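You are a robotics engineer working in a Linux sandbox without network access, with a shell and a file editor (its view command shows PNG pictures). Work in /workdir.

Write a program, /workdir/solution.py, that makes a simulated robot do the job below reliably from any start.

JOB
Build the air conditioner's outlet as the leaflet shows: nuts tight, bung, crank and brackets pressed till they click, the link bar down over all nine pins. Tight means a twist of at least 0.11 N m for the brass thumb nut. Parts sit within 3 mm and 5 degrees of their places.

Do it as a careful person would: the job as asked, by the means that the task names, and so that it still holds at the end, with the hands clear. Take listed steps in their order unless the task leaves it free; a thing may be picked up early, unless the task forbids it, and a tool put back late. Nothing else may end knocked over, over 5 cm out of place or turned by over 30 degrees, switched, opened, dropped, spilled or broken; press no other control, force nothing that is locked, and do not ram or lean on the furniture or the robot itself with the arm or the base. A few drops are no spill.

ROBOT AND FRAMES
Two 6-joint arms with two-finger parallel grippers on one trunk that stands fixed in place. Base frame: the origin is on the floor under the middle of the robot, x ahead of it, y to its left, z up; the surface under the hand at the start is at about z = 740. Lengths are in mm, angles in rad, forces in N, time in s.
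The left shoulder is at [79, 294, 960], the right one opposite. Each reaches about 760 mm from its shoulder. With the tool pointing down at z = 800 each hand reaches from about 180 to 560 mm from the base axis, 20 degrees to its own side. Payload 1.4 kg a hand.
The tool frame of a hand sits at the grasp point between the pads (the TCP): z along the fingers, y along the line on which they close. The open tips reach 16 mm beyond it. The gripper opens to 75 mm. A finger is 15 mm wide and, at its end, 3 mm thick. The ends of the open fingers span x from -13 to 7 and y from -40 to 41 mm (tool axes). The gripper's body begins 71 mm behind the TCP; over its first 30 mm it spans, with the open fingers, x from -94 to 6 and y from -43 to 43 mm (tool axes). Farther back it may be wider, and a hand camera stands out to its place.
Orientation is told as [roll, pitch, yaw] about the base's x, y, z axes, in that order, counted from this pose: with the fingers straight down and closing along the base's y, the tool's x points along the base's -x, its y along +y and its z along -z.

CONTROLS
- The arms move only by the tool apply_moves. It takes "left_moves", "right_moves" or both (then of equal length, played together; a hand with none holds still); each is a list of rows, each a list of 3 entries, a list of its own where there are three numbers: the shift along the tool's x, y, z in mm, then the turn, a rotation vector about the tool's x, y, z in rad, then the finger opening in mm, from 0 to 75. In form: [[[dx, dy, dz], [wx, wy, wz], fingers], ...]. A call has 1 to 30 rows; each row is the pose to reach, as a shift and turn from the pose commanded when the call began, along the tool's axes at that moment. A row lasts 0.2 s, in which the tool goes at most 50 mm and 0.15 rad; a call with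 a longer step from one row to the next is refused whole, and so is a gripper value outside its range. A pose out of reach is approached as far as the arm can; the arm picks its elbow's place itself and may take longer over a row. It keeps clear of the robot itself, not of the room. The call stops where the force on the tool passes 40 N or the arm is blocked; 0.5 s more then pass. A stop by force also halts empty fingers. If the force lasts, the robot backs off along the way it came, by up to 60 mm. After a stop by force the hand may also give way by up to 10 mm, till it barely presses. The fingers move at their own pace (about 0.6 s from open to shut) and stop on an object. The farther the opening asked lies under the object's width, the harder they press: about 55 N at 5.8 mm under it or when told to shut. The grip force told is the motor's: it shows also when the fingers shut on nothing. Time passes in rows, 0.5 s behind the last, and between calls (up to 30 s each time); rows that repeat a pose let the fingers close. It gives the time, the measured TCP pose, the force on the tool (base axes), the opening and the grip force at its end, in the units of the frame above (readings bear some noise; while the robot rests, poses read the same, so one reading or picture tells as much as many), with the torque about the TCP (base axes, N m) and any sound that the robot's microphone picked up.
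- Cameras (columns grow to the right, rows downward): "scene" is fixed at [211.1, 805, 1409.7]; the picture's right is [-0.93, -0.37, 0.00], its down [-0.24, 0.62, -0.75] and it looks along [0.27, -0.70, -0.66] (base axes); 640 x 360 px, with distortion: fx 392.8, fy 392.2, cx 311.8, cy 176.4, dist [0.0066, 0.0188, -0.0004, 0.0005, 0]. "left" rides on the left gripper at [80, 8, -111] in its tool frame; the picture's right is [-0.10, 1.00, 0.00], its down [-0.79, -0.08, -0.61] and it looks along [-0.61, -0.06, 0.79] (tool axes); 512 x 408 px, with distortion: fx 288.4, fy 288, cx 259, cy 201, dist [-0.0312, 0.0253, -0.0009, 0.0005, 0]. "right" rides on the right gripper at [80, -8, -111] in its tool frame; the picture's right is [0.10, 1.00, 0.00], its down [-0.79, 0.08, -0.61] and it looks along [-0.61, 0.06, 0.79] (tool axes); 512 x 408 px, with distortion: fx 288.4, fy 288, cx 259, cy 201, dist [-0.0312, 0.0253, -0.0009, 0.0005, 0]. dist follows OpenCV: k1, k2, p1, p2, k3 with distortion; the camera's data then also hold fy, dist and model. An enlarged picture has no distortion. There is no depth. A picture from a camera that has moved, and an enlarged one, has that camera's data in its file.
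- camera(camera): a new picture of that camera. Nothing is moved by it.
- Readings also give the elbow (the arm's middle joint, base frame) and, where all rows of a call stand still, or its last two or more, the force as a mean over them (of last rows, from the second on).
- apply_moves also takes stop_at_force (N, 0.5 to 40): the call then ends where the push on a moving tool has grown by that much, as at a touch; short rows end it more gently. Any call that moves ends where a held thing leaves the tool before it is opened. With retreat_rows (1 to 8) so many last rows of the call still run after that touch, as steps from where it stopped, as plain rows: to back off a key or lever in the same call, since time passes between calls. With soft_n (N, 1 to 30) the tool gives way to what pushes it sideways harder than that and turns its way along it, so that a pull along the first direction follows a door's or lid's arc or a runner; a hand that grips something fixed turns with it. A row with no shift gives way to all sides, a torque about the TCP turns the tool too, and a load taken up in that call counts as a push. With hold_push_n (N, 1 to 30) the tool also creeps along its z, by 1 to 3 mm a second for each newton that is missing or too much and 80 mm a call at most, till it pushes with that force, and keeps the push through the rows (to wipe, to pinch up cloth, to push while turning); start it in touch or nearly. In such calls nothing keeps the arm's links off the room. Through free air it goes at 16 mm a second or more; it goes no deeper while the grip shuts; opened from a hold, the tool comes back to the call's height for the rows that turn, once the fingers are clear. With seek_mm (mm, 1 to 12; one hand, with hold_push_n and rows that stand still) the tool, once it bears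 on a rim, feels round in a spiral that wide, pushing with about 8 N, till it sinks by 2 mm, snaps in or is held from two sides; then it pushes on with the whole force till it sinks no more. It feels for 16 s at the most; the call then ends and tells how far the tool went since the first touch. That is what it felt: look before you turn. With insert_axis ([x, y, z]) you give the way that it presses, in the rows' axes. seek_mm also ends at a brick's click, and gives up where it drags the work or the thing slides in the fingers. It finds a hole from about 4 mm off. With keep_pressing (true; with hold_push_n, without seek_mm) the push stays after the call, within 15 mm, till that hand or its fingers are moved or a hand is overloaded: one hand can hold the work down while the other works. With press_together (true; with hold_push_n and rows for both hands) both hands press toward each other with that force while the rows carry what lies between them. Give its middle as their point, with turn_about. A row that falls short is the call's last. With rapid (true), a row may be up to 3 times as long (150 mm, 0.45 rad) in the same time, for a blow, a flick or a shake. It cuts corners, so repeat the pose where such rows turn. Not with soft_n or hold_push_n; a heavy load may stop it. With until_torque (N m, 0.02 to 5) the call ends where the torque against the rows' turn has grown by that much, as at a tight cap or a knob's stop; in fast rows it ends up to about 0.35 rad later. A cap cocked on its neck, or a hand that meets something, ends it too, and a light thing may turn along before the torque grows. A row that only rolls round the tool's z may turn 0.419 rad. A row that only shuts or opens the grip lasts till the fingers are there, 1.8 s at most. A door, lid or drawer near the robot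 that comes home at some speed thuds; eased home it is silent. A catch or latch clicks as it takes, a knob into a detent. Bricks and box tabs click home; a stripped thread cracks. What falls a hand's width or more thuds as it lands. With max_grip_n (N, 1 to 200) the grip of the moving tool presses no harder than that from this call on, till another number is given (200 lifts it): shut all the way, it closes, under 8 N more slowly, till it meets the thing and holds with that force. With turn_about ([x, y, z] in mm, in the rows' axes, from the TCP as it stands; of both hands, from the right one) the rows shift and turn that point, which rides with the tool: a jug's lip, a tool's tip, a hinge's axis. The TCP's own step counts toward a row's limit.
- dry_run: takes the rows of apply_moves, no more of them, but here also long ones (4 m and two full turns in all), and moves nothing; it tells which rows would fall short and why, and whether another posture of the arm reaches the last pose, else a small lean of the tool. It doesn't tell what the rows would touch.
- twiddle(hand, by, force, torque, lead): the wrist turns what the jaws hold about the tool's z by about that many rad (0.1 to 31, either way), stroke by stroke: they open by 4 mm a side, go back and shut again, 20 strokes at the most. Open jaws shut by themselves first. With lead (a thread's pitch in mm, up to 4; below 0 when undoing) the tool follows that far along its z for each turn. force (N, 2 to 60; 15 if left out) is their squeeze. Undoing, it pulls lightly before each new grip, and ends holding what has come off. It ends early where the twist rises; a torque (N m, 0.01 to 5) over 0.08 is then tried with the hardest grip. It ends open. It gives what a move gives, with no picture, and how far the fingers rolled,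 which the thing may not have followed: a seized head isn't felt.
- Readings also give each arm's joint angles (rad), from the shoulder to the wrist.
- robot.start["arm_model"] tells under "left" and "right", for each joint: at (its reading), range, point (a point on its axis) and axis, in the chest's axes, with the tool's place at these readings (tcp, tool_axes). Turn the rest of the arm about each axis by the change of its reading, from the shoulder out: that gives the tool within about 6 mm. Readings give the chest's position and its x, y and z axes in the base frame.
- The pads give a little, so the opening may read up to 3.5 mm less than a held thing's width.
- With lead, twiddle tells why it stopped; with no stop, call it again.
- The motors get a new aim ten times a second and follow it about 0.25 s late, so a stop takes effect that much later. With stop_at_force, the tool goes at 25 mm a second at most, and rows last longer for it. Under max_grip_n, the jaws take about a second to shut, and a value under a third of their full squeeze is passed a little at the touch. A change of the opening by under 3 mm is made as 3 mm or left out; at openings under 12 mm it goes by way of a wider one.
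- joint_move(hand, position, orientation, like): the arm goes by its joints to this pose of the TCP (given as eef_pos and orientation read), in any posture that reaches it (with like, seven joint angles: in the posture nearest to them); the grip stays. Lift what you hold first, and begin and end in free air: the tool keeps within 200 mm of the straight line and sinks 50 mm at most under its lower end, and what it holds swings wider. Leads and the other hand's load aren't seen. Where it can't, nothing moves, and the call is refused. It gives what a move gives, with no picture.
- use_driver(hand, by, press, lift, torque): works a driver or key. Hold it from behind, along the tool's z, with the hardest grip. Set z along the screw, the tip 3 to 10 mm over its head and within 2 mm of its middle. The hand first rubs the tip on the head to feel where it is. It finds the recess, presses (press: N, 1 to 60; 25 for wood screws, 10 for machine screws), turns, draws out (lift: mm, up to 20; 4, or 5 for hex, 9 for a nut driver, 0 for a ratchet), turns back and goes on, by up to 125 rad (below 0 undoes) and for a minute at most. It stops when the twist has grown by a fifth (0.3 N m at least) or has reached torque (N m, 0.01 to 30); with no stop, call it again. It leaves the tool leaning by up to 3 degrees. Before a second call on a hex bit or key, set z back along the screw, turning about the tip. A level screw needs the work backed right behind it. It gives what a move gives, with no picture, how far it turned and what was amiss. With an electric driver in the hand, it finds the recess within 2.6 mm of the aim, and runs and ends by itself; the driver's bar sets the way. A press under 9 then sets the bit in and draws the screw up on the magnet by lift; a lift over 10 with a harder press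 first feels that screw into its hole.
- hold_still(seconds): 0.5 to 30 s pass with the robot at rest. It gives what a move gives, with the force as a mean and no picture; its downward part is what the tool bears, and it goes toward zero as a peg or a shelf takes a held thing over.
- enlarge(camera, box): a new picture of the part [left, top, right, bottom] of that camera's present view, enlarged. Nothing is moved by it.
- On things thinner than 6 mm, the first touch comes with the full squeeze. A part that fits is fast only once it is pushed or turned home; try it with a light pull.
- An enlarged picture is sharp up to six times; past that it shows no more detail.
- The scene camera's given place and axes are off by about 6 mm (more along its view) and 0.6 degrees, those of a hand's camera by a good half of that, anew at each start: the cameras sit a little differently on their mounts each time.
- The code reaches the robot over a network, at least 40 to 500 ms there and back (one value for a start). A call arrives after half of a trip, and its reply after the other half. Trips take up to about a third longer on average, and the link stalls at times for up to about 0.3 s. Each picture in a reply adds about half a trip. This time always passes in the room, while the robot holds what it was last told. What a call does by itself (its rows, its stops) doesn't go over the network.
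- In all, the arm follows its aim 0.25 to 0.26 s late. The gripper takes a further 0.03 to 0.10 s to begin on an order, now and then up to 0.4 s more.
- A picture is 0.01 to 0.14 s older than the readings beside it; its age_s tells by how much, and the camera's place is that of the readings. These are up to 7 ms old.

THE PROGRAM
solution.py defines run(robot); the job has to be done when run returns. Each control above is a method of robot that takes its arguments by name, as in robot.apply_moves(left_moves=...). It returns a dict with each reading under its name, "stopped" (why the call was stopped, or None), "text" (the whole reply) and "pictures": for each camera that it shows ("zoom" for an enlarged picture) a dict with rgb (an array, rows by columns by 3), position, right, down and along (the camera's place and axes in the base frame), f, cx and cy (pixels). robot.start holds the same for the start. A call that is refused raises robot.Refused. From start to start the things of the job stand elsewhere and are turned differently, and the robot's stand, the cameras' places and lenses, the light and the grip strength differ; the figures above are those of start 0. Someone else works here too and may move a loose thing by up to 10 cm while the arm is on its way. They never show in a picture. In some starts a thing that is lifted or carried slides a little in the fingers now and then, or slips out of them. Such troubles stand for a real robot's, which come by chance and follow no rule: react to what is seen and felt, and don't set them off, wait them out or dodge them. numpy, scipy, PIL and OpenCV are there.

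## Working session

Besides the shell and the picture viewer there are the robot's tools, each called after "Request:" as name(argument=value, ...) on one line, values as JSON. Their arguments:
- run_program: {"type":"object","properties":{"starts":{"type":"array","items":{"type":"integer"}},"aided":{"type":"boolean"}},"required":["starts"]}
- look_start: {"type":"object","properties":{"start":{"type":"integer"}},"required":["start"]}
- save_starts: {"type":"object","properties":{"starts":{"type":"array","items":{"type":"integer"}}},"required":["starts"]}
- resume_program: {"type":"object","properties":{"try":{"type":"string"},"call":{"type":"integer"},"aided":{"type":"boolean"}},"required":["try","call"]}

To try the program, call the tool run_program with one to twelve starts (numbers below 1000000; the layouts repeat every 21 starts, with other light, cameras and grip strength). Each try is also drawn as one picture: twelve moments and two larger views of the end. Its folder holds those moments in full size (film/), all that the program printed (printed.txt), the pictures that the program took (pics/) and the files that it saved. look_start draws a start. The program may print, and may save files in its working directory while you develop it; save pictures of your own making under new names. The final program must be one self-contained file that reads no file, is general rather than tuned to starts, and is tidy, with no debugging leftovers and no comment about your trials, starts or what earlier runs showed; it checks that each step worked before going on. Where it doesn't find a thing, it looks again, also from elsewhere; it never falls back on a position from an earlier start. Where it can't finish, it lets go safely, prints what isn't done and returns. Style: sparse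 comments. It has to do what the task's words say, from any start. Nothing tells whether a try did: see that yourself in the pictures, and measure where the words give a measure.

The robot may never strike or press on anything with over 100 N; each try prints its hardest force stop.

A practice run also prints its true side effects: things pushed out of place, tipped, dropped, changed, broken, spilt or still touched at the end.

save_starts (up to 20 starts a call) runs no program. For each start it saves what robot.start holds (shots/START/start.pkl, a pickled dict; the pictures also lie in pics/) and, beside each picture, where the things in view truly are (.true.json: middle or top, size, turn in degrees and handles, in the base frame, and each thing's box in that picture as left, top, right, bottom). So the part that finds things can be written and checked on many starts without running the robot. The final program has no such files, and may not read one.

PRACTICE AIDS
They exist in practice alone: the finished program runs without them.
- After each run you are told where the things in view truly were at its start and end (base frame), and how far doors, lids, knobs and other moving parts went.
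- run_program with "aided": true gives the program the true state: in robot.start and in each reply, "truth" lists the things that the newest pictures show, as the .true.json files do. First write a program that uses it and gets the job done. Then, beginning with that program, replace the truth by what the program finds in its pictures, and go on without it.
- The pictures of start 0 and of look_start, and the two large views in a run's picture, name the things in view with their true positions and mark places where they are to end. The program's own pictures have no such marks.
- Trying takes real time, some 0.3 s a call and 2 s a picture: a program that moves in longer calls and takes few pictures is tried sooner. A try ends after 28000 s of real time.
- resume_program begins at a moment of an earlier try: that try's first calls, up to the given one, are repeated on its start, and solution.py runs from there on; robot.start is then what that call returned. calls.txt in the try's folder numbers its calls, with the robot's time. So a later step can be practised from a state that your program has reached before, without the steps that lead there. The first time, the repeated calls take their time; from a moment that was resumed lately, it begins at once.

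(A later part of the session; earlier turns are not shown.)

```bash
cd /workdir && cat src/parts.py src/dbg.py src/e1.py mk.sh build.sh
```

```text
# ---------------------------------------------------------------- what the things look like

ACROSS = rot_z(math.pi / 2) @ rot_x(math.pi / 2)
RAIL_Y, RAIL_TOP = 13.0, 15.0
VANE_X = [-185.0 + 40 * i for i in range(8)]
STUD_X = (132.0, 184.0)
MOTOR_X = 158.0
DRAIN = (-20.0, 42.0)
SOCKETS = ((-195.0, -39.0), (195.0, -39.0))
MOTOR_HOLE = (46.0, 0.0)
BAR_HOLES = [-171.5 + 40 * i for i in range(8)] + [171.5]
VANE_NESTS = [(x, y) for x in (-120, -40, 40, 120) for y in (-22, 22)]


def base_shape():
    solids = [block(-205, 205, -63, 63.3, 3.9, 4.2), block(-205, 111.9, 2, 24, 4.2, RAIL_TOP),
              block(-205, 111.7, 60.2, 63.35, 4.2, 22.4), rod(9.1, 4.2, 13.1, DRAIN)]
    holes = [level(circle(4.3, 16, (x, RAIL_Y)), RAIL_TOP) for x in VANE_X] + [level(circle(5.2, 20, DRAIN), 13.1)]
    for x, y in SOCKETS:
        solids.append(block(x - 9, x + 9, y - 15.9, y + 15.9, 4.2, 15, 2))
        holes.append(level(oblong(x - 4.3, x + 4.3, y - 10.3, y + 10.3), 15))
    for x in STUD_X:
        solids += [rod(5.9, 4.2, 22, (x, RAIL_Y)), turned([(2.55, 22), (2.55, 37), (2.0, 37.9)], (x, RAIL_Y))]
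    return Shape(solids, holes, 2.5)


def vane_shape():
    blade = np.array([[21.4, 12.2], [21.4, 55.7], [1.9, 55.7], [-22.8, 43.7], [-24.85, 39.5], [-24.85, 19.2],
                      [-19.9, 12.2]])
    return Shape([turned([(2.6, 0), (3.73, 1.3), (3.73, 10)]), rod(9, 10, 12), moved(ACROSS, slab(blade, -1.16, 1.16)),
                  rod(4.6, 51.7, 55.8, (0, 17)), turned([(2.18, 55.8), (2.18, 64.1), (0.5, 67)], (0, 17))], step=1.2)


def crank_shape():
    return Shape([rod(6.5, 0, 35), block(-4.7, 4.7, 0, 21.6, 29.2, 34.99, 4),
                  turned([(2.2, 35), (2.2, 43), (0.6, 46)], (0, 17))], step=1)


def bracket_shape():
    tenon = [level(oblong(-2.8, 2.8, -8.8, 8.8), 0), level(oblong(-4, 4, -10, 10), 1.6),
             level(oblong(-4, 4, -10, 10), 10.3)]
    return Shape([tenon, block(-5.9, 5.9, -15, 15, 10.3, 22.8), block(-5.9, 5.9, 5.4, 15, 22.8, 35),
                  block(-5.9, 5.9, -15, -5.4, 22.8, 35)], step=1)


def motor_shape():
    round_end, square_end = oblong(-33, 33, -6.9, 6.9, 6), oblong(-33, 33, -6.9, 6.9, 3)
    plate = np.vstack([round_end[:5], square_end[5:15], round_end[15:]])
    return Shape([rod(14.1, 0, 18.2), slab(plate, 18.2, 19.4), rod(4.4, 19.4, 20.5),
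                  turned([(2.5, 20.5), (2.5, 30.4), (1.9, 31)])],
                 [level(circle(3.3, 16, (x, 0)), 19.4) for x in (-26, 26)], step=1)


def bung_shape():
    return Shape([turned([(3.6, 0), (4.6, 1), (4.6, 6.9)]), turned([(8.5, 6.9), (8.5, 17), (7.5, 18)])], step=1)


def nut_shape():
    return Shape([rod(6.2, 0, 4.6), turned([(9.9, 4.6), (9.9, 13.2), (9.1, 14)])], [level(circle(2.8, 16), 14)], step=1)


def bar_shape():
    blocks = [block(x - 11.7, x + 11.7, -6.9, 6.9, 4.9, 10.6) for x in (-111.5, -31.5, 48.5)]
    return Shape([block(-180, 180, -7, 7, 0, 4.9, 3.5)] + blocks,
                 [level(circle(2.93, 16, (x, 0)), 4.9) for x in BAR_HOLES])


def louvre_shape():
    y = np.linspace(1, -1, 9)
    section = np.vstack([np.column_stack([21 * y, 1.1 + 7.5 * (1 - y * y)]), [[-21, 0], [21, 0]]])
    return Shape([moved(ACROSS, slab(section, -186, 186)), block(186, 203, -5, 5, 0, 6), block(-203, -186, -5, 5, 0, 6)])


def rack_shape():
    return Shape([block(-150, 150, -62, 62, 0, 7.5)] + [block(x - 2.5, x + 2.5, -60, 60, 7.5, 18) for x in (-120, 120)],
                 step=4)


def vane_block_shape():
    return Shape([block(-150, 150, -45, 45, 0, 15)], [level(circle(4.4, 16, p), 15) for p in VANE_NESTS], step=3)


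def parts_block_shape():
    holes = [circle(5.5, 16, (-115, 25)), circle(14.6, 24, MOTOR_HOLE)]
    holes += [oblong(104.5, 125.5, y - 4.5, y + 4.5) for y in (-25, 25)]
    return Shape([block(-150, 150, -51.5, 51.5, 0, 15), rod(2.3, 15, 25, (-115, -25))],
                 [level(h, 15) for h in holes], step=3)


def finger_solids(opening):
    """Each finger as tip, middle and root, in the tool's axes."""
    solids = []
    for side in (1, -1):
        def ring(z, x0, x1, y0, y1):
            return level(oblong(x0, x1, *sorted(side * (opening / 2 + 0.14 + y) for y in (y0, y1))), z)
        knee, middle = ring(-11.4, -26.2, 6.8, 0, 7.5), ring(-33, -49.1, 7.3, 2.6, 16)
        solids += [[knee, ring(15, -6.3, 7, 0, 2.7), ring(16, -3.1, 5.6, 0, 2.4)], [middle, knee],
                   [ring(-54, -84, 7.5, 4, 25), middle]]
    return solids


def gripper_solids(opening):
    reach = max(opening / 2 + 28, 44)
    return finger_solids(opening) + [block(-96, 8, -reach, reach, -72, -52), block(-96, 8, -46, 46, -92, -72)]


def leaflet_shape():
    return Shape([moved(rot_x(-29 * DEG), block(-210, 210, 0, 1, 0, 297))], step=8)


BEAM = Shape([block(-80, 165, y, y + 43, 793, 853) for y in range(-430, 430, 43)], step=500)
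MAT, DARK, PALE, WOOD, BRASS, ORANGE, RED, BLUE = range(1, 9)


class Kind:
    """A sort of thing. ups are the directions in it that can point up when it is at rest, turn is the
    angle after which it looks the same (0: round), and blur and scale_blur tell how far one
    picture's fit may be off (mm and degrees; share of the distance)."""

    def __init__(self, name, shape, colour, count=1, ups=((0, 0, 1),), turn=360, dark=0,
                 blur=(0.1, 0.1, 0.1, 0.7, 0.7, 0.5), scale_blur=0.006):
        self.name, self.shape, self.colour, self.count, self.turn = name, shape, colour, count, turn
        self.blur, self.scale_blur, self.dark = vec(*blur), scale_blur, dark
        self.low, self.high = shape.corners.min(0), shape.corners.max(0)
        self.middle, self.radius = (self.low + self.high) / 2, np.linalg.norm(self.high - self.low) / 2
        self.rests = [self.set_down(pose(R=Rotation.align_vectors([UP], [unit(vec(*up))])[0].as_matrix())) for up in ups]

    def set_down(self, R):
        """The pose with that turn in which it rests over the origin."""
        return shift(*-apply(R, self.middle)[:2], -apply(R, self.shape.corners)[:, 2].min()) @ R


LARGE = dict(blur=(0.12, 0.12, 0.12, 0.06, 0.06, 0.03), scale_blur=0.001)
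LONG = dict(blur=(0.1, 0.1, 0.1, 0.15, 0.15, 0.03), scale_blur=0.001)
ROUGH = dict(blur=(0.5, 0.5, 0.5, 0.2, 0.2, 0.2))
ANY_WAY = ((0, 0, 1), (1, 0, 0), (0, 0, -1))
BASE = Kind('base', base_shape(), PALE, **LARGE)
LEAFLET = Kind('leaflet', leaflet_shape(), PALE, blur=(3, 3, 3, 1, 1, 1), scale_blur=0.02)
RACK = Kind('rack', rack_shape(), WOOD, turn=180, **ROUGH)
VANE_BLOCK = Kind('vane block', vane_block_shape(), WOOD, turn=180, blur=(0.2, 0.2, 0.2, 0.1, 0.1, 0.1), scale_blur=0.003)
PARTS_BLOCK = Kind('parts block', parts_block_shape(), WOOD, **ROUGH)
BAR = Kind('link bar', bar_shape(), BLUE, **LONG)
LOUVRE = Kind('louvre', louvre_shape(), PALE, turn=180, **LONG)
BUNG = Kind('bung', bung_shape(), RED, ups=ANY_WAY, turn=0)
MOTOR = Kind('motor', motor_shape(), PALE)
NUT = Kind('nut', nut_shape(), BRASS, 2, ANY_WAY, turn=0)
CRANK = Kind('crank', crank_shape(), ORANGE,
             ups=[(0, 0, 1)] + [(math.sin(a * DEG), math.cos(a * DEG), 0) for a in (96, -96, 60, -60, 30, -30, 0)])
VANE = Kind('vane', vane_shape(), DARK, 8, ((0, 0, 1), (1, -0.05, 0.12), (-1, -0.05, 0.12)), dark=1)
BRACKET = Kind('bracket', bracket_shape(), PALE, 2, ANY_WAY + ((0, 1, 0),), turn=180)
SMALL = (BUNG, NUT, CRANK, BRACKET, MOTOR, VANE)
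KINDS = SMALL + (BASE, LEAFLET, RACK, VANE_BLOCK, PARTS_BLOCK, BAR, LOUVRE)
BOARDS = {BASE: 4.2, RACK: 7.5, VANE_BLOCK: 15.0, PARTS_BLOCK: 15.0}
HOLLOWS = {VANE_BLOCK: [(x, y, 6, 5.0) for x, y in VANE_NESTS],
           PARTS_BLOCK: [(-115, 25, 7, 8.0), (*MOTOR_HOLE, 15, 4.0), (115, 25, 10, 4.7), (115, -25, 10, 4.7)]}


class Thing:
    def __init__(self, kind, T=None):
        self.kind, self.T, self.worth = kind, T, 0.0
        self.held = self.lodged = self.fast = False
        self.seat = None

    def middle(self):
        return apply(self.T, self.kind.middle)


# The leaflet's steps: the part, its places on the base, and how far it goes in from the first touch.
STEPS = ((BUNG, [shift(*DRAIN, 6.2)], 6.9),
         (MOTOR, [shift(MOTOR_X, RAIL_Y, 3.9)], 15.8),
         (NUT, [shift(x, RAIL_Y, 23.3) for x in STUD_X], 14.6),
         (CRANK, [shift(MOTOR_X, RAIL_Y, 25.6)], 9.3),
         (VANE, [shift(x, RAIL_Y, 5) for x in VANE_X[3::-1]], 10.0),
         (VANE, [shift(x, RAIL_Y, 5) for x in VANE_X[:3:-1]], 10.0),
         (BAR, [shift(-13.5, RAIL_Y + 17, 60.8)], 11.2),
         (BRACKET, [shift(x, y, 4.7) for x, y in SOCKETS], 10.3),
         (LOUVRE, [shift(0, SOCKETS[0][1], 27.5)], 12.2))


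# ---- debug
import time as _time, traceback as _tb, pickle as _pk
np.set_printoptions(precision=1,suppress=True,linewidth=200)
_OUT=open('out.txt','w'); _N=dict(pic=0,t=0,call=0,job=None); _print=print
def say(*a): _print('%4.0f c%d'%(_N['t'],_N['call']),*a,file=_OUT,flush=True)
def print(*a): say('PRINT',*a); _print(*a)
def _p(T): return '%s y%.0f t%.0f'%(T[:3,3],heading(T)/DEG,tilt(T)/DEG)
def _wrap(cls,name,before=None,after=None):
    f=getattr(cls,name)
    def g(*a,**k):
        if before: before(*a,**k)
        r=f(*a,**k)
        if after: after(r,*a,**k)
        return r
    setattr(cls,name,g)
def _note(r,arm,reply):
    _N['t']=reply['time']; _N['call']+=reply is not arm.robot.start
    ex=[l[:150] for l in reply['text'].split('\n') if not l.startswith(('left_','right_','chest','time','left joints','right joints','stops so far','picture','Picture')) and reply is not arm.robot.start]
    if ex or _N.get('press'): say('    !',arm.hand[0],'F',arm.force,'M',np.array(reply[arm.hand+'_ft_torque']).round(2).tolist(),'z%.1f'%arm.pose()[2,3],'w',arm.width,*ex)
_wrap(Arm,'note',None,_note)
class _TimeUp(BaseException): pass
def _look(v,arm,*a,**k):
    _N['pic']+=1; _N['call']+=1; v.n=_N['pic']; v.items=[]
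    if v.n>_N.get('limit',520): raise _TimeUp()
_FITS=[]
_wrap(Arm,'look',None,_look)
def _snap(v):
    im=(255*(v.raw[:,:,::-1]/255.)**.75).astype(np.uint8)
    for uv,good in v.items:
        for p in uv[::2]: cv2.circle(im,tuple(np.round(p*8).astype(int)),5,(0,255,0) if good else (0,0,255),-1,cv2.LINE_AA,3)
    cv2.putText(im,str(v.n),(4,400),0,.6,(0,255,255),1); cv2.imwrite('v%03d.jpg'%v.n,im,[cv2.IMWRITE_JPEG_QUALITY,80])
def _see(f,S,v,t,least=.55):
    if _N.get('quiet') or least==0: return
    T=v.T@inv(S.belief.mount(v.hand))@t.T if t.held else t.T
    _C=inv(v.T); _FITS.append(dict(n=v.n,kind=t.kind.name,held=t.held,C=_C@(v.T@inv(S.belief.mount(v.hand))@f.T if t.held else f.T),cam=v.T,mount=S.belief.mount(v.hand),hand=v.hand,opening=v.opening,score=f.score,amount=f.amount,good=f.good,
        screens=[(next((k.name for k in KINDS if k.shape is s),'beam'),_C@To) for s,To in (() if t.held else S.screens(v,t,T))]))
    v.items.append((edge_points(t.kind.shape,v,T,screens=() if t.held else S.screens(v,t,T))[1],f.good)); _snap(v)
    say('    v%d'%v.n,'held' if t.held else 'see',t.kind.name,'%.2f/%d s%.0f'%(f.score,f.amount,f.surprise),f.update[2]/MM_DEG,'' if f.good else 'BAD')
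_wrap(Scene,'see',None,_see)
def _study(r,S,V):
    _N['quiet']=0
    for t in S.things: say('  thing',t.kind.name,_p(t.T),'w%.2f'%t.worth)
_wrap(Scene,'study',lambda *a:_N.update(quiet=1),_study)
_wrap(Scene,'examine',None,lambda r,S,v,t:say('  examine',t.kind.name,r,_p(t.T),'w%.2f'%t.worth))
_wrap(Scene,'forget',lambda S,t:say('  forget',t.kind.name,_p(t.T)))
_wrap(Belief,'match_fingers',None,lambda r,B,h,V:say('fingers',h,r,B.x[B.part(h,B.MOUNT)]/MM_DEG))
_wrap(Job,'fit',lambda J,t:say('FIT',t.kind.name,t.seat[:3,3],'cpu%.0f'%_time.process_time()),lambda r,J,t:say('FITTED',t.kind.name,r,'base',_p(J.scene.base.T)))
_wrap(Job,'carry',lambda J,t,l:say(' carry',t.kind.name,l.hand,'w%.1f cost%.1f'%(l.width,l.cost),'from',_p(t.T@l.G),'to',_p(J.planner.world(l.site)@l.onto@l.G),l.site.anchor.kind.name if l.site.anchor else 'table'))
_wrap(Job,'place',lambda J,a,s,o:say(' place w',a.width,a.reply[a.hand+'_grip_force']),lambda r,J,a,s,o:say(' placed F',a.force))
_wrap(Job,'pick',None,lambda r,J,a,t,l:say(' picked inhand',log(t.T@l.G)/MM_DEG))
_wrap(Arm,'trim',lambda a:say('      trim',(a.spun(a.read,a.ahead-a.lead)-a.sent)[:3,3],'%.1f'%(gap(a.read,a.sent)[1]/DEG)))
_wrap(Job,'read_seat',None,lambda r,J,a,t,g:say(' measure',t.kind.name,*([None] if r is None else (r[:3,3],Rotation.from_matrix(r[:3,:3]).as_euler('zyx',True)[::-1])),'ray',unit(apply(inv(J.scene.base.T)@a.pose(),(80,0,-111))-g[:3,3])*10,'base',J.scene.base.T[:2,3],'%.1f'%(heading(J.scene.base.T)/DEG)))
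_wrap(Planner,'stroke',None,lambda r,*a:say(' stroke',r))
_wrap(Arm,'press',lambda *a:_N.update(press=1),lambda *a:_N.update(press=0))
_misfit=misfit
def misfit(k,T,g):
    r=_misfit(k,T,g); say('   misfit',np.array(r),(T-g)[:2,3],'F',[a.force for a in _N['job'].arms.values() if a.held]); return r
_play=Arm.play
def _pl(a,poses,opening=None,**how):
    r=_play(a,poses,opening,**how)
    if 'until_torque' in how: say('   turn',how,r,len(poses),'F',a.force,'M',a.reply[a.hand+'_ft_torque'],'w',a.width,a.reply[a.hand+'_grip_force'],'yaw%.0f'%(heading(a.pose()@DOWN)/DEG))
    return r
Arm.play=_pl
def run(robot):
    J=_N['job']=Job(robot)
    only=ONLY(robot.start) if 'ONLY' in globals() else None
    if only and isinstance(only[0],str): EXPERIMENT(J,only[0]); only=only[1:]
    if only:
        keep=[id(z) for i in only for z in STEPS[i][1]]; fit0=J.fit; J.fit=lambda t: fit0(t) if id(t.seat) in keep else True
    try: J.run()
    except _TimeUp: print('TIME UP')
    except Exception: say(_tb.format_exc()); _print(_tb.format_exc()[-300:])
    _pk.dump(_FITS,open('fits.pkl','wb')); say('scales',J.belief.x[84:]*100)
    say('END cpu%.0f'%_time.process_time())

def EXPERIMENT(J,mode):
    _N['limit']=150
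    LOG=[]
    def lash():
        J.use(None); J.survey(True); base=J.scene.base
        for hand in SIDE:
            p=apply(base.T,(0,13,15)); p=min((apply(base.T,(x,13,15)) for x in (-160,160)),key=lambda p:shoulder_distance(hand,p))
            arm=J.approach(hand,p); hand=arm.hand
            r=unit((arm.read[:3,3]-root(hand))*(1,1,0)); t=np.cross(UP,r); home=arm.sent
            pts=p+45*AXES
            J.sight(arm,base); J.scene.see(arm.look(pts,3),base)
            def rec(name):
                v=arm.look(pts,3)
                with J.belief.trial():
                    J.belief.loosen(base,(3,3,1.5,.2,.2,.3),p); T0=base.T
                    J.scene.paint(v); f=J.belief.match(v,base)
                d=p-apply(f.T@inv(T0),p); m=(arm.read-home)[:3,3]; c=(arm.sent-home)[:3,3]
                say('lash',hand,name,'cmd t%.1f z%.1f'%(c@t,c[2]),'read t%.1f r%.1f z%.1f'%(m@t,m@r,m[2]),'dev t%.2f r%.2f z%.2f'%(d@t,d@r,d[2]),'sc%.2f'%f.score,'F t%.1f r%.1f'%(arm.force@t,arm.force@r),'R%.0f'%shoulder_distance(hand,p))
            at=lambda a,z=0,b=0: pose(t*a+UP*z+r*b)@home
            if mode=='lashA':
                for a in [1,2,3,4,5,6,5,4,3,2,1,0,-1,-2,-3,-2,-1,0,1]: arm.play([at(a)]+arm.stir(at(a),3)); rec('step')
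                for i in range(8): arm.play(arm.stir(at(1),6)); rec('stir')
            else:
                for s in (1,-1,1,-1):
                    arm.play([at(-6*s,8)]*3); arm.play([at(-a*s,8) for a in (5,4,3,2,1,0)]+arm.stir(at(0,8),3)); rec('from%d'%s)
                    arm.play([at(0,z) for z in (6.5,5,3.5,2,.5)]+arm.stir(at(0,0),3)); rec('down')
                    arm.play([at(0,z) for z in (3,6,8)]+arm.stir(at(0,8),3)); rec('up')
                    arm.play([at(0,8,2)]+arm.stir(at(0,8,2),6)); rec('radial')
                    arm.play([at(s*1,8,2)]+arm.stir(at(s*1,8,2),6)); rec('on')
                    arm.play([at(0,8,2)]+arm.stir(at(0,8,2),6)); rec('back')
    if mode.startswith('lash'): J.run=lash; return
    place0=J.place; rng=np.random.default_rng(1); left=[1]
    def place(arm,site,onto):
        thing,kind,entry=arm.held,arm.held.kind,site.entry
        if site.anchor is not J.scene.base or kind.name not in mode or not left[0]: return place0(arm,site,onto)
        left[0]-=1
        goal=lambda rise=0.,n=(0,0): J.planner.world(site)@shift(*n,rise)@onto
        aim=lambda *a: goal(*a)@inv(thing.T)
        J.travel(arm,raised(aim(),entry+25)); J.sight(arm,site.anchor); J.watch(arm,site.anchor,goal())
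        for variant,off in [('peck',0),('seek',1.8),('spiral',1.3),('peck',0),('seek',1.8),('spiral',1.3),('peck',0),('seek',0),('spiral',0),('peck',0),('seek',2.5),('spiral',0)]:
            a=rng.uniform(0,6.28); n=off*vec(math.cos(a),math.sin(a))
            J.hover(arm,aim(entry+3,n)); J.watch(arm,site.anchor,goal()); b0=site.anchor.T
            if variant=='peck': arm.line(aim(entry-4,n),1.5,3)
            if variant=='spiral':
                k=np.arange(24); rr=.6+1.6*k/23
                arm.play([arm.aim(aim(entry+1.5,n))]+[arm.aim(aim(entry+.5-3*i/23,n+r*vec(math.cos(i*math.pi/3),math.sin(i*math.pi/3)))) for i,r in zip(k,rr)]+[arm.aim(aim(entry-z,n)) for z in (3,3.5,4,4.1,4)])
            if variant=='seek':
                arm.line(aim(entry+.5,n),1.5,2); _N['press']=1
                try: arm.play([arm.sent]*3,hold_push_n=6,seek_mm=4,insert_axis=(arm.pose()[:3,:3].T@-UP).tolist())
                except Exception as e: say('REFUSED',str(e)[:300])
                arm.sent,arm.doubt=arm.read,4*SCATTER; _N['press']=0
            with J.belief.trial():
                J.belief.loosen(site.anchor,(3,3,3,1,1,1),goal()[:3,3]); J.watch(arm,site.anchor,goal())
                m=_misfit(kind,arm.pose()@thing.T,goal()); d=(arm.pose()@thing.T-goal())[:2,3]
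            J.go(arm,aim(entry+6),3,1); J.sight(arm,site.anchor)
            say('TRIAL',kind.name,variant,off,'IN' if m[1]<entry-2.2 else 'out','depth%.1f'%(entry-m[1]),d,'base moved',(site.anchor.T-b0)[:2,3],'tilt%.0f'%(tilt(arm.pose())/DEG))
        return place0(arm,site,onto)
    J.place=place
#!/bin/bash
# ./mk.sh "{start:[steps]}"  -> debug build
python - "$1" <<'P'
import pickle,sys
only=eval(sys.argv[1] or '{}')
tab=[(pickle.load(open(f'/workdir/shots/{s%21}/start.pkl','rb')),v) for s,v in only.items()]
tab=[(st['left_eef_pos']+st['right_eef_pos'],v) for st,v in tab]
src=''.join(open(f'/workdir/src/{f}.py').read() for f in ('kin see parts belief arm scene plan job dbg '+__import__('os').environ.get('X','')).split())
if tab: src+=f"\ndef ONLY(st):\n    d,v=min(((np.abs(np.array(p)-(list(st['left_eef_pos'])+list(st['right_eef_pos']))).max(),v) for p,v in {tab}),key=lambda x:x[0])\n    return v if d<12 else None\n"
open('/workdir/solution.py','w').write(src)
P
python -m pyflakes solution.py 2>/dev/null; python -c "import ast;ast.parse(open('/workdir/solution.py').read())"
#!/bin/bash
cd /workdir/src; cat $(for f in "$@"; do echo $f.py; done) > ../solution.py
```

```bash
cd /workdir && cat src/scene.py
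```

```text
# ---------------------------------------------------------------- finding things

GRID_X, GRID_Y, CELL = np.arange(60, 1000, 4.0), np.arange(-720, 800, 4.0), 4.0
Blob = collections.namedtuple('Blob', 'p mm patch middle known')


def colours(view, white):
    hue, sat, val = cv2.split(cv2.cvtColor((view.img / white).astype(np.float32), cv2.COLOR_RGB2HSV))
    hue = (hue + 30) % 360 - 30
    out = np.zeros(hue.shape, np.uint8)
    out[(sat < 0.1) | (sat < 0.25) & (hue > 15) & (hue < 105)] = PALE
    out[(hue >= 105) & (hue < 180) & (sat >= 0.1) & (sat < 0.4)] = MAT
    out[(val < 0.3) & (out != MAT) | (val < 0.23)] = DARK
    out[(hue > 17) & (hue < 40) & (sat > 0.3) & (val > 0.2)] = WOOD
    for colour, lo, hi, least in ((BRASS, 34, 60, 0.6), (ORANGE, 15, 34, 0.65), (RED, -15, 15, 0.5), (BLUE, 200, 230, 0.45)):
        out[(hue >= lo) & (hue < hi) & (sat > least) & (val > 0.08)] = colour
    return out


def plan_view(views, masks, z):
    """For each cell of the plane at height z, the share of the pictures whose mask covers it."""
    pts = np.stack(np.meshgrid(GRID_X, GRID_Y, [z], indexing='ij'), -1)[:, :, 0]
    share, weight = np.zeros((2,) + pts.shape[:2], np.float32)
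    for view, mask in zip(views, masks):
        local = apply(inv(view.T), pts)
        uv = view.pixels(local)
        w = view.free(uv) * (local[..., 2] > 30) * (100 / np.linalg.norm(local, axis=2)) ** 3
        share += w * sample(mask.astype(np.float32), uv)
        weight += w
    return share / (weight + 1e-5)


def oblongs(share, length, width, most):
    """Places and headings at which an oblong of that size stands out."""
    n = int(math.hypot(length, width) / 2 / CELL) + 7
    x, y = np.meshgrid(*[np.arange(-n, n + 1) * CELL] * 2, indexing='ij')
    yaws = np.arange(0, math.pi, min(5 * DEG, width / length))
    worth = []
    for a in yaws:
        out = np.maximum(np.abs(x * math.cos(a) + y * math.sin(a)) - length / 2,
                         np.abs(y * math.cos(a) - x * math.sin(a)) - width / 2)
        inside, ring = out < 0, (out > 4) & (out < 22)
        worth.append(cv2.filter2D(share, -1, inside / inside.sum() - ring / ring.sum(), borderType=cv2.BORDER_CONSTANT))
    which, worth = np.argmax(worth, 0), np.max(worth, 0)
    peaks = np.argwhere((worth == cv2.dilate(worth, disc(12))) & (worth > 0.25))
    peaks = sorted(map(tuple, peaks), key=lambda p: -worth[p])[:most]
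    return [shift(GRID_X[i], GRID_Y[j]) @ rot_z(yaws[which[i, j]]) for i, j in peaks]


def level_pivot(kind, T):
    return pose(kind.middle, T[:3, :3].T)


class Scene:
    """What lies where, as far as the pictures have shown it."""

    def __init__(self, belief):
        self.belief, self.things, self.white, self.base = belief, [], {}, None
        self.bare, self.strange = np.zeros((2, len(GRID_X), len(GRID_Y)), bool)
        self.outline = oblong(GRID_X[0], GRID_X[-1], GRID_Y[0], GRID_Y[-1])
        self.mistaken = []

    def all(self, kind):
        return [t for t in self.things if t.kind is kind]

    def loose(self, kind):
        return [t for t in self.all(kind) if t.seat is None and not t.held]

    def forget(self, thing):
        self.belief.forget(thing)
        if thing in self.things:
            self.things.remove(thing)

    def standing(self, but=None):
        for thing in self.things:
            if thing.seat is not None and thing is not but:
                thing.T = self.base.T @ thing.seat
        return [t for t in self.things if not t.held and t is not but]

    def paint(self, view):
        if view.colours is None:
            white = self.white.get(view.hand)
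            view.colours = colours(view, np.percentile(view.img[~view.blocked], 93, axis=0) if white is None else white)
        return view.colours

    def screens(self, view, thing, T):
        """The other things that may hide some of this one."""
        found = [(BEAM, np.eye(4))] * bool(min(view.T[0, 3], T[0, 3]) < 200)
        tool = view.T @ inv(self.belief.mount(view.hand))
        ray = apply(T, thing.kind.middle) - view.T[:3, 3]
        for other in self.standing(thing) + [t for t in [view.load] if t and t.held and t is not thing]:
            To = tool @ other.T if other.held else other.T
            d = apply(To, other.kind.middle) - view.T[:3, 3]
            beside = np.linalg.norm(d - ray * np.clip(d @ ray / (ray @ ray), 0, 1))
            if beside < other.kind.radius + thing.kind.radius and other.kind is not LEAFLET:
                found.append((other.kind.shape, To))
        return found

    def see(self, view, thing, least=0.55):
        """Refines the thing's pose on this picture, if it shows there about as expected."""
        view.T = self.belief.camera(view)
        self.paint(view)
        found = self.belief.match(view, thing, () if thing.held else self.screens(view, thing, thing.T))
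        found.shown = found.amount > 8
        found.good = found.shown and found.score >= least and found.surprise < 60
        if found.good:
            self.belief.accept(view, found)
        return found

    def find_large(self, kind, views, least=0.4):
        thing = (self.all(kind) + [Thing(kind)])[0]
        masks = []
        for view in views:
            view.T = self.belief.camera(view)
            mask = (self.paint(view) == kind.colour) & self.telling(view, kind.colour)
            for other in self.standing(thing):
                if other.kind.colour == kind.colour and (other.kind is not LEAFLET or kind is not BASE):
                    mask &= ~silhouette(other.kind.shape.solids, view, other.T, 3)
            masks.append(mask)
        aloft = kind in (BAR, LOUVRE)
        rest = TABLE + 15 * aloft
        length, width = (420, 130) if kind is LEAFLET else (kind.high - kind.low)[:2]
        share = plan_view(views, masks, rest + (0 if kind is LEAFLET else min(kind.high[2], 15) / 2))
        if kind is LEAFLET:
            share = cv2.morphologyEx(share, cv2.MORPH_CLOSE, disc(4))
        places = oblongs(share, length, width, 3)
        laid = [t.T for t in self.all(BAR) + self.all(LOUVRE)]
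        if kind is RACK and laid:
            between = shift(*np.mean(laid, 0)[:2, 3]) @ rot_z(heading(laid[0]))
            places = [T for T in places if gap(T, between)[0] < 110] + [between]
        spread = (25, 25, 2, 2, 2, 4) if kind is LEAFLET else (14, 4, 5, 1.5, 1, 2) if aloft else (20, 20, 1.5, 0.5, 0.5, 4)
        best = None
        for place in places:
            for flip in range(360 // kind.turn % 2 + 1):
                T = raised(place, rest) @ rot_z(flip * math.pi) @ shift(y=-width / 2 * (kind is LEAFLET))
                shown = sorted(views, key=lambda v: -silhouette(kind.shape.solids, v, T)[~v.blocked].sum())[:2]
                candidate, agree, amount = Thing(kind), 0.0, 0.0
                with self.belief.trial():
                    self.belief.put(candidate, T, spread, T)
                    for view in shown:
                        found = self.belief.match(view, candidate, self.screens(view, thing, T))
                        agree, amount = agree + found.score * found.amount, amount + found.amount
                        if found.score > 0.5:
                            self.belief.accept(view, found)
                if agree / (amount + 10) > least:
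                    least, best = agree / (amount + 10), candidate.T
            if least > 0.8:
                break
        if best is None:
            return None
        if aloft or kind is LEAFLET:
            self.belief.put(thing, best, (6, 4, 4, 1.5, 1, 1.5), best)
        else:
            self.belief.put(thing, shift(*best[:2, 3], TABLE) @ rot_z(heading(best)), (10, 10, 0.2, 0.05, 0.05, 2))
        if thing not in self.things:
            self.things.append(thing)
        thing.worth = least
        return thing

    def beneath(self, p):
        """The things that parts can rest on, each with how far p lies within its outline."""
        boards = [t for t in self.things if t.kind in BOARDS]
        return [(t, (t.kind.high - np.abs(apply(inv(t.T), p)))[:2].min()) for t in boards]

    def floors(self, p):
        """The heights that a part near p may rest at, each with the height of the surface around it."""
        found, covered = [], False
        for thing, inside in self.beneath(p):
            x, y, _ = apply(inv(thing.T), p)
            top = TABLE + BOARDS[thing.kind]
            covered |= inside > 15
            if inside > -15:
                found.append((top, top))
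                found += [(TABLE + z, top) for hx, hy, r, z in HOLLOWS.get(thing.kind, ())
                          if math.hypot(x - hx, y - hy) < r + 14]
        return found + [(TABLE, TABLE)] * (not covered)

    def inside(self, p):
        return cv2.pointPolygonTest(np.float32(self.outline), (float(p[0]), float(p[1])), True)

    def table(self):
        cells = np.zeros(self.bare.shape, np.uint8)
        cv2.fillConvexPoly(cells, np.int32((self.outline - (GRID_X[0], GRID_Y[0])) / CELL)[:, ::-1], 1)
        return cv2.erode(cells, disc(1)) > 0

    def telling(self, view, colour):
        """The pixels at which a part of that colour would stand out."""
        mask = ~view.blocked
        if colour in (PALE, DARK):
            p = view.on_plane(np.stack(np.meshgrid(np.arange(view.w), np.arange(view.h)), -1), TABLE)
            if colour == PALE:
                mask &= sample(np.pad(self.table(), 1).astype(np.uint8), (p[..., 1::-1] - (GRID_Y[0], GRID_X[0])) / CELL + 1) > 0
            mask &= ~silhouette(BEAM.solids, view, np.eye(4), view.f[0] / 30)
        return mask

    def blobs(self, view, colour, but=None):
        """Patches of that colour, of a part's size, that no known thing accounts for."""
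        paint, known = self.paint(view), self.telling(view, colour)
        for other in self.standing(but):
            if other.kind.colour == colour:
                known &= ~silhouette(other.kind.shape.solids, view, other.T, view.f[0] / (25 if other.kind is LEAFLET else 110))
        mask = ((paint == colour) & known).astype(np.uint8)
        if colour == PALE:
            mask = cv2.morphologyEx(mask, cv2.MORPH_OPEN, disc(1 + view.f[0] / 700))
        mask = cv2.morphologyEx(mask, cv2.MORPH_CLOSE, disc(view.f[0] / 280))
        n, index, stats, middles = cv2.connectedComponentsWithStats(mask)
        found = []
        for i in np.flatnonzero(stats[1:, 4] > 20) + 1:
            p = view.on_plane(middles[i], TABLE + (35 if colour == DARK else 10))
            mm = apply(inv(view.T), p)[2] / view.f[0]
            near = mm * view.f[0] < 650 and self.inside(p) > -20 and shoulder_distance(nearest_hand(p), p) < 780
            if near and 70 < stats[i, 4] * mm * mm < 3500 and stats[i, 2:4].max() * mm < 100:
                away = cv2.distanceTransform((index != i).astype(np.uint8), cv2.DIST_L2, 3)
                ground = [MAT] + [t.kind.colour for t, inside in self.beneath(p) if inside > -40 and t.kind.colour != colour]
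                around = (away > 3) & (away < 4 + 8 / mm) & known
                if around.any() and np.isin(paint[around], ground).mean() > 0.3:
                    found.append(Blob(p, mm, index == i, middles[i], known))
        return found

    def identify(self, view, kind, blob, thing=None):
        """The pose of such a part that best explains the patch."""
        cut, uv = view.window(blob.middle, 1.5 * kind.radius / blob.mm, 56)
        target = sample(blob.patch.astype(np.float32), uv) > 0.5
        known = view.free(uv, 0) & (sample(blob.known.astype(np.float32), uv) > 0.5)

        def centre(mask):
            return np.argwhere(mask).mean(0)[::-1] if mask.any() else vec(28, 28)

        def overlap(T, surface):
            mask = silhouette(kind.shape.solids, cut, T, floor=surface) & known
            return (mask & target).sum() / max((mask | target).sum(), 1), centre(mask)

        def guess(rest, yaw, floor, surface):
            z = floor + apply(rest, kind.middle)[2]
            T = shift(*view.on_plane(blob.middle, z)[:2], floor) @ rot_z(yaw * DEG) @ rest
            T = pose(cut.on_plane(aim, z) - cut.on_plane(overlap(T, surface)[1], z)) @ T
            bonus = 0.1 * min(blob.mm + 0.2, 1) * (rest[2, 2] > 0.99 and kind not in (CRANK, BRACKET))
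            return overlap(T, surface)[0] + bonus, bonus, T, (rest, yaw, floor, surface)

        aim = centre(target)
        guesses = [guess(rest, yaw, *floor) for rest in kind.rests
                   for floor in self.floors(view.on_plane(blob.middle, TABLE + 8 + apply(rest, kind.middle)[2]))
                   for yaw in range(0, (kind.turn or 1) if abs(rest[2, 2]) > 0.99 else 360, 20)]
        guesses.sort(key=lambda g: -g[0])
        best, tried = None, []
        screens = self.screens(view, thing or Thing(kind), guesses[0][2])
        for share, bonus, T, (rest, yaw, floor, surface) in guesses:
            if share < max(0.4, guesses[0][0] - 0.2) or len(tried) == 8:
                break
            if any(np.abs(T[:3, 1:] - other[:3, 1:]).max(0) @ (1, 1, 0.15) < 0.55 for other in tried):
                continue
            tried.append(T)
            spins = kind.turn or abs(T[2, 2]) < 0.9
            T = max((guess(rest, yaw + d * bool(spins), floor, surface) for d in (0, -7, 7)), key=lambda g: g[0])[2]
            reaches = [r for r in (14, 9, 6, 4) if r < 3.5 / blob.mm] + [3, 2, 2]
            found = fit(kind.shape, [view], T, (3, 3, 1.5, 1.5, 1.5, 10 if spins else 0.1), level_pivot(kind, T), reaches,
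                        dark=kind.dark, screens=screens)
            found.worth = overlap(found.T, surface)[0] + 0.6 * found.score + bonus
            found.rest, found.floor = rest, floor
            if best is None or found.worth > best.worth:
                best = found
        return best

    def find_small(self, views, kinds=SMALL):
        """Adds the parts that are still missing."""
        for view in views:
            view.T = self.belief.camera(view)
        for colour in sorted({k.colour for k in kinds if len(self.all(k)) < k.count}):
            patches = [(view, blob) for view in views for blob in self.blobs(view, colour)]
            finds = []
            for view, blob in sorted(patches, key=lambda vb: vb[1].mm):
                if any(f.worth > 1.3 and (silhouette(k.shape.solids, view, f.T) & blob.patch).sum() > 0.3 * blob.patch.sum()
                       for k, f in finds):
                    continue
                for kind in (k for k in kinds if k.colour == colour and len(self.all(k)) < k.count):
                    found = self.identify(view, kind, blob)
                    if found and found.score > 0.5 and self.inside(found.T[:3, 3]) > -8:
                        found.worth -= 0.002 * max(gap(found.T, self.base.T)[0] - 520, 0)
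                        finds += [(kind, found)] * bool(found.worth > 0.9)
            for kind, found in sorted(finds, key=lambda kf: -kf[1].worth):
                thing = Thing(kind, found.T)
                taken = [t.middle() for t in self.standing() if t.kind in SMALL and t.kind.colour == colour]
                taken += [p for k, p in self.mistaken if k is kind and found.worth < 1.25]
                if len(self.all(kind)) < kind.count and all(np.linalg.norm((thing.middle() - p)[:2]) > 0.8 * kind.radius + 8
                                                            for p in taken):
                    thing.worth = found.worth
                    self.things.append(thing)

    def gone(self, view, thing):
        """Whether the picture shows the thing's place without it."""
        mask = silhouette(thing.kind.shape.solids, view, thing.T)
        whole, (u, v) = mask.sum(), view.project(thing.middle())
        if not (0 < u < view.w and 0 < v < view.h and whole > 40):
            return False
        mask &= ~view.blocked
        for shape, T in self.screens(view, thing, thing.T):
            if T[2, 3] + shape.corners[:, 2].max() > TABLE + 26:
                mask &= ~silhouette(shape.solids[1:] if shape is BASE.shape else shape.solids, view, T)
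        near = silhouette(thing.kind.shape.solids, view, thing.T, view.f[0] / 30 * (thing.kind in SMALL))
        return mask.sum() > 0.7 * whole and (near & (self.paint(view) == thing.kind.colour)).sum() < 0.2 * whole

    def review(self, view):
        """Brings the scene up to date with one wide picture."""
        for board in [t for t in self.things if t.kind in (BASE, VANE_BLOCK, PARTS_BLOCK)]:
            if (silhouette(board.kind.shape.solids[:1], view, board.T) & ~view.blocked).sum() > 6000:
                self.see(view, board, 0.7)
        for thing in [t for kind in SMALL for t in self.loose(kind) if self.gone(view, t)]:
            self.forget(thing)
        self.find_small([view])

    def examine(self, view, thing):
        """Finds out anew, from a close picture, how a small part lies."""
        kind = thing.kind
        blobs = [b for b in self.blobs(view, kind.colour, thing) if np.linalg.norm((b.p - thing.middle())[:2]) < kind.radius + 25]
        finds = [f for f in (self.identify(view, kind, b, thing) for b in blobs) if f and f.worth > 0.95]
        spin = 4 if kind.turn or abs(thing.T[2, 2]) < 0.9 else 0.1
        ways, least = [(thing.T, (6, 6, 1.5, 2, 2, 1.5 * spin), 0.0)], 0.72
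        if finds:
            found = max(finds, key=lambda f: f.worth - 0.01 * gap(f.T, thing.T)[0])
            turn = found.T @ inv(found.rest)
            flat = shift(*turn[:2, 3], found.floor) @ rot_z(heading(turn)) @ found.rest
            stands = found.rest[2, 2] > 0.99
            spin, least, thing.worth = 0.1 if stands and not kind.turn else 4, 0.55, found.worth
            ways = [(flat, (4, 4, 0.4, 0.4, 0.4, spin) if stands else (4, 4, 0.7, 1.5, 1.5, spin), 0.07),
                    (found.T, (4, 4, 4, 8, 8, spin), 0.0)]
        if kind is MOTOR:
            ways += [(T @ rot_z(math.pi), *rest) for T, *rest in ways]
        scores = []
        for T, spread, bonus in ways:
            with self.belief.trial():
                self.belief.put(thing, T, spread)
                scores.append(self.see(view, thing, 0).score + bonus)
        self.belief.put(thing, *ways[np.argmax(scores)][:2])
        return self.see(view, thing, least).good

    def study(self, views):
        """Makes what it can of a set of pictures."""
        for view in views:
            if self.base is None:
                self.base = self.find_large(BASE, [view], 0.75)
                if self.base:
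                    self.see(view, self.base)
        if self.base is None:
            return
        plates = {v: silhouette(BASE.shape.solids[:1], v, self.base.T) for v in views}
        for view in sorted(views, key=lambda v: -plates[v].sum()):
            view.T = self.belief.camera(view)
            plate = silhouette(BASE.shape.solids[:1], view, self.base.T) & ~view.blocked
            if plate.sum() > 2500 and self.see(view, self.base, 0.8).good and view.hand not in self.white:
                plate = silhouette(BASE.shape.solids[:1], view, self.base.T) & ~view.blocked
                self.white[view.hand] = np.percentile(view.img[plate], 70, axis=0)
            view.colours = None
        self.bare |= plan_view(views, [self.paint(v) == MAT for v in views], TABLE) > 0.6
        cells = np.argwhere(cv2.morphologyEx(self.bare.astype(np.uint8), cv2.MORPH_OPEN, disc(3)))
        if len(cells):
            self.outline = cv2.boxPoints(cv2.minAreaRect(np.float32(cells * CELL + (GRID_X[0], GRID_Y[0]))))
        for kind in (LOUVRE, BAR, VANE_BLOCK, PARTS_BLOCK, RACK, LEAFLET):
            if not self.all(kind) and self.find_large(kind, views):
                for view in views:
                    self.see(view, self.all(kind)[0], 0.7)
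        covered = plan_view(views, [~np.isin(self.paint(v), (MAT, DARK, 0)) for v in views], TABLE + 8) > 0.8
        self.find_small(views)
        covered = covered.astype(np.uint8)
        for thing in self.standing():
            cells = (apply(thing.T, thing.kind.shape.corners)[:, :2] - (GRID_X[0], GRID_Y[0])) / CELL
            hull = cv2.convexHull(np.int32(cells[:, ::-1]))
            cv2.fillConvexPoly(covered, hull, 0)
            cv2.polylines(covered, [hull], True, 0, 12)
        self.strange |= (cv2.morphologyEx(covered, cv2.MORPH_OPEN, disc(4)) > 0) & self.table()
```

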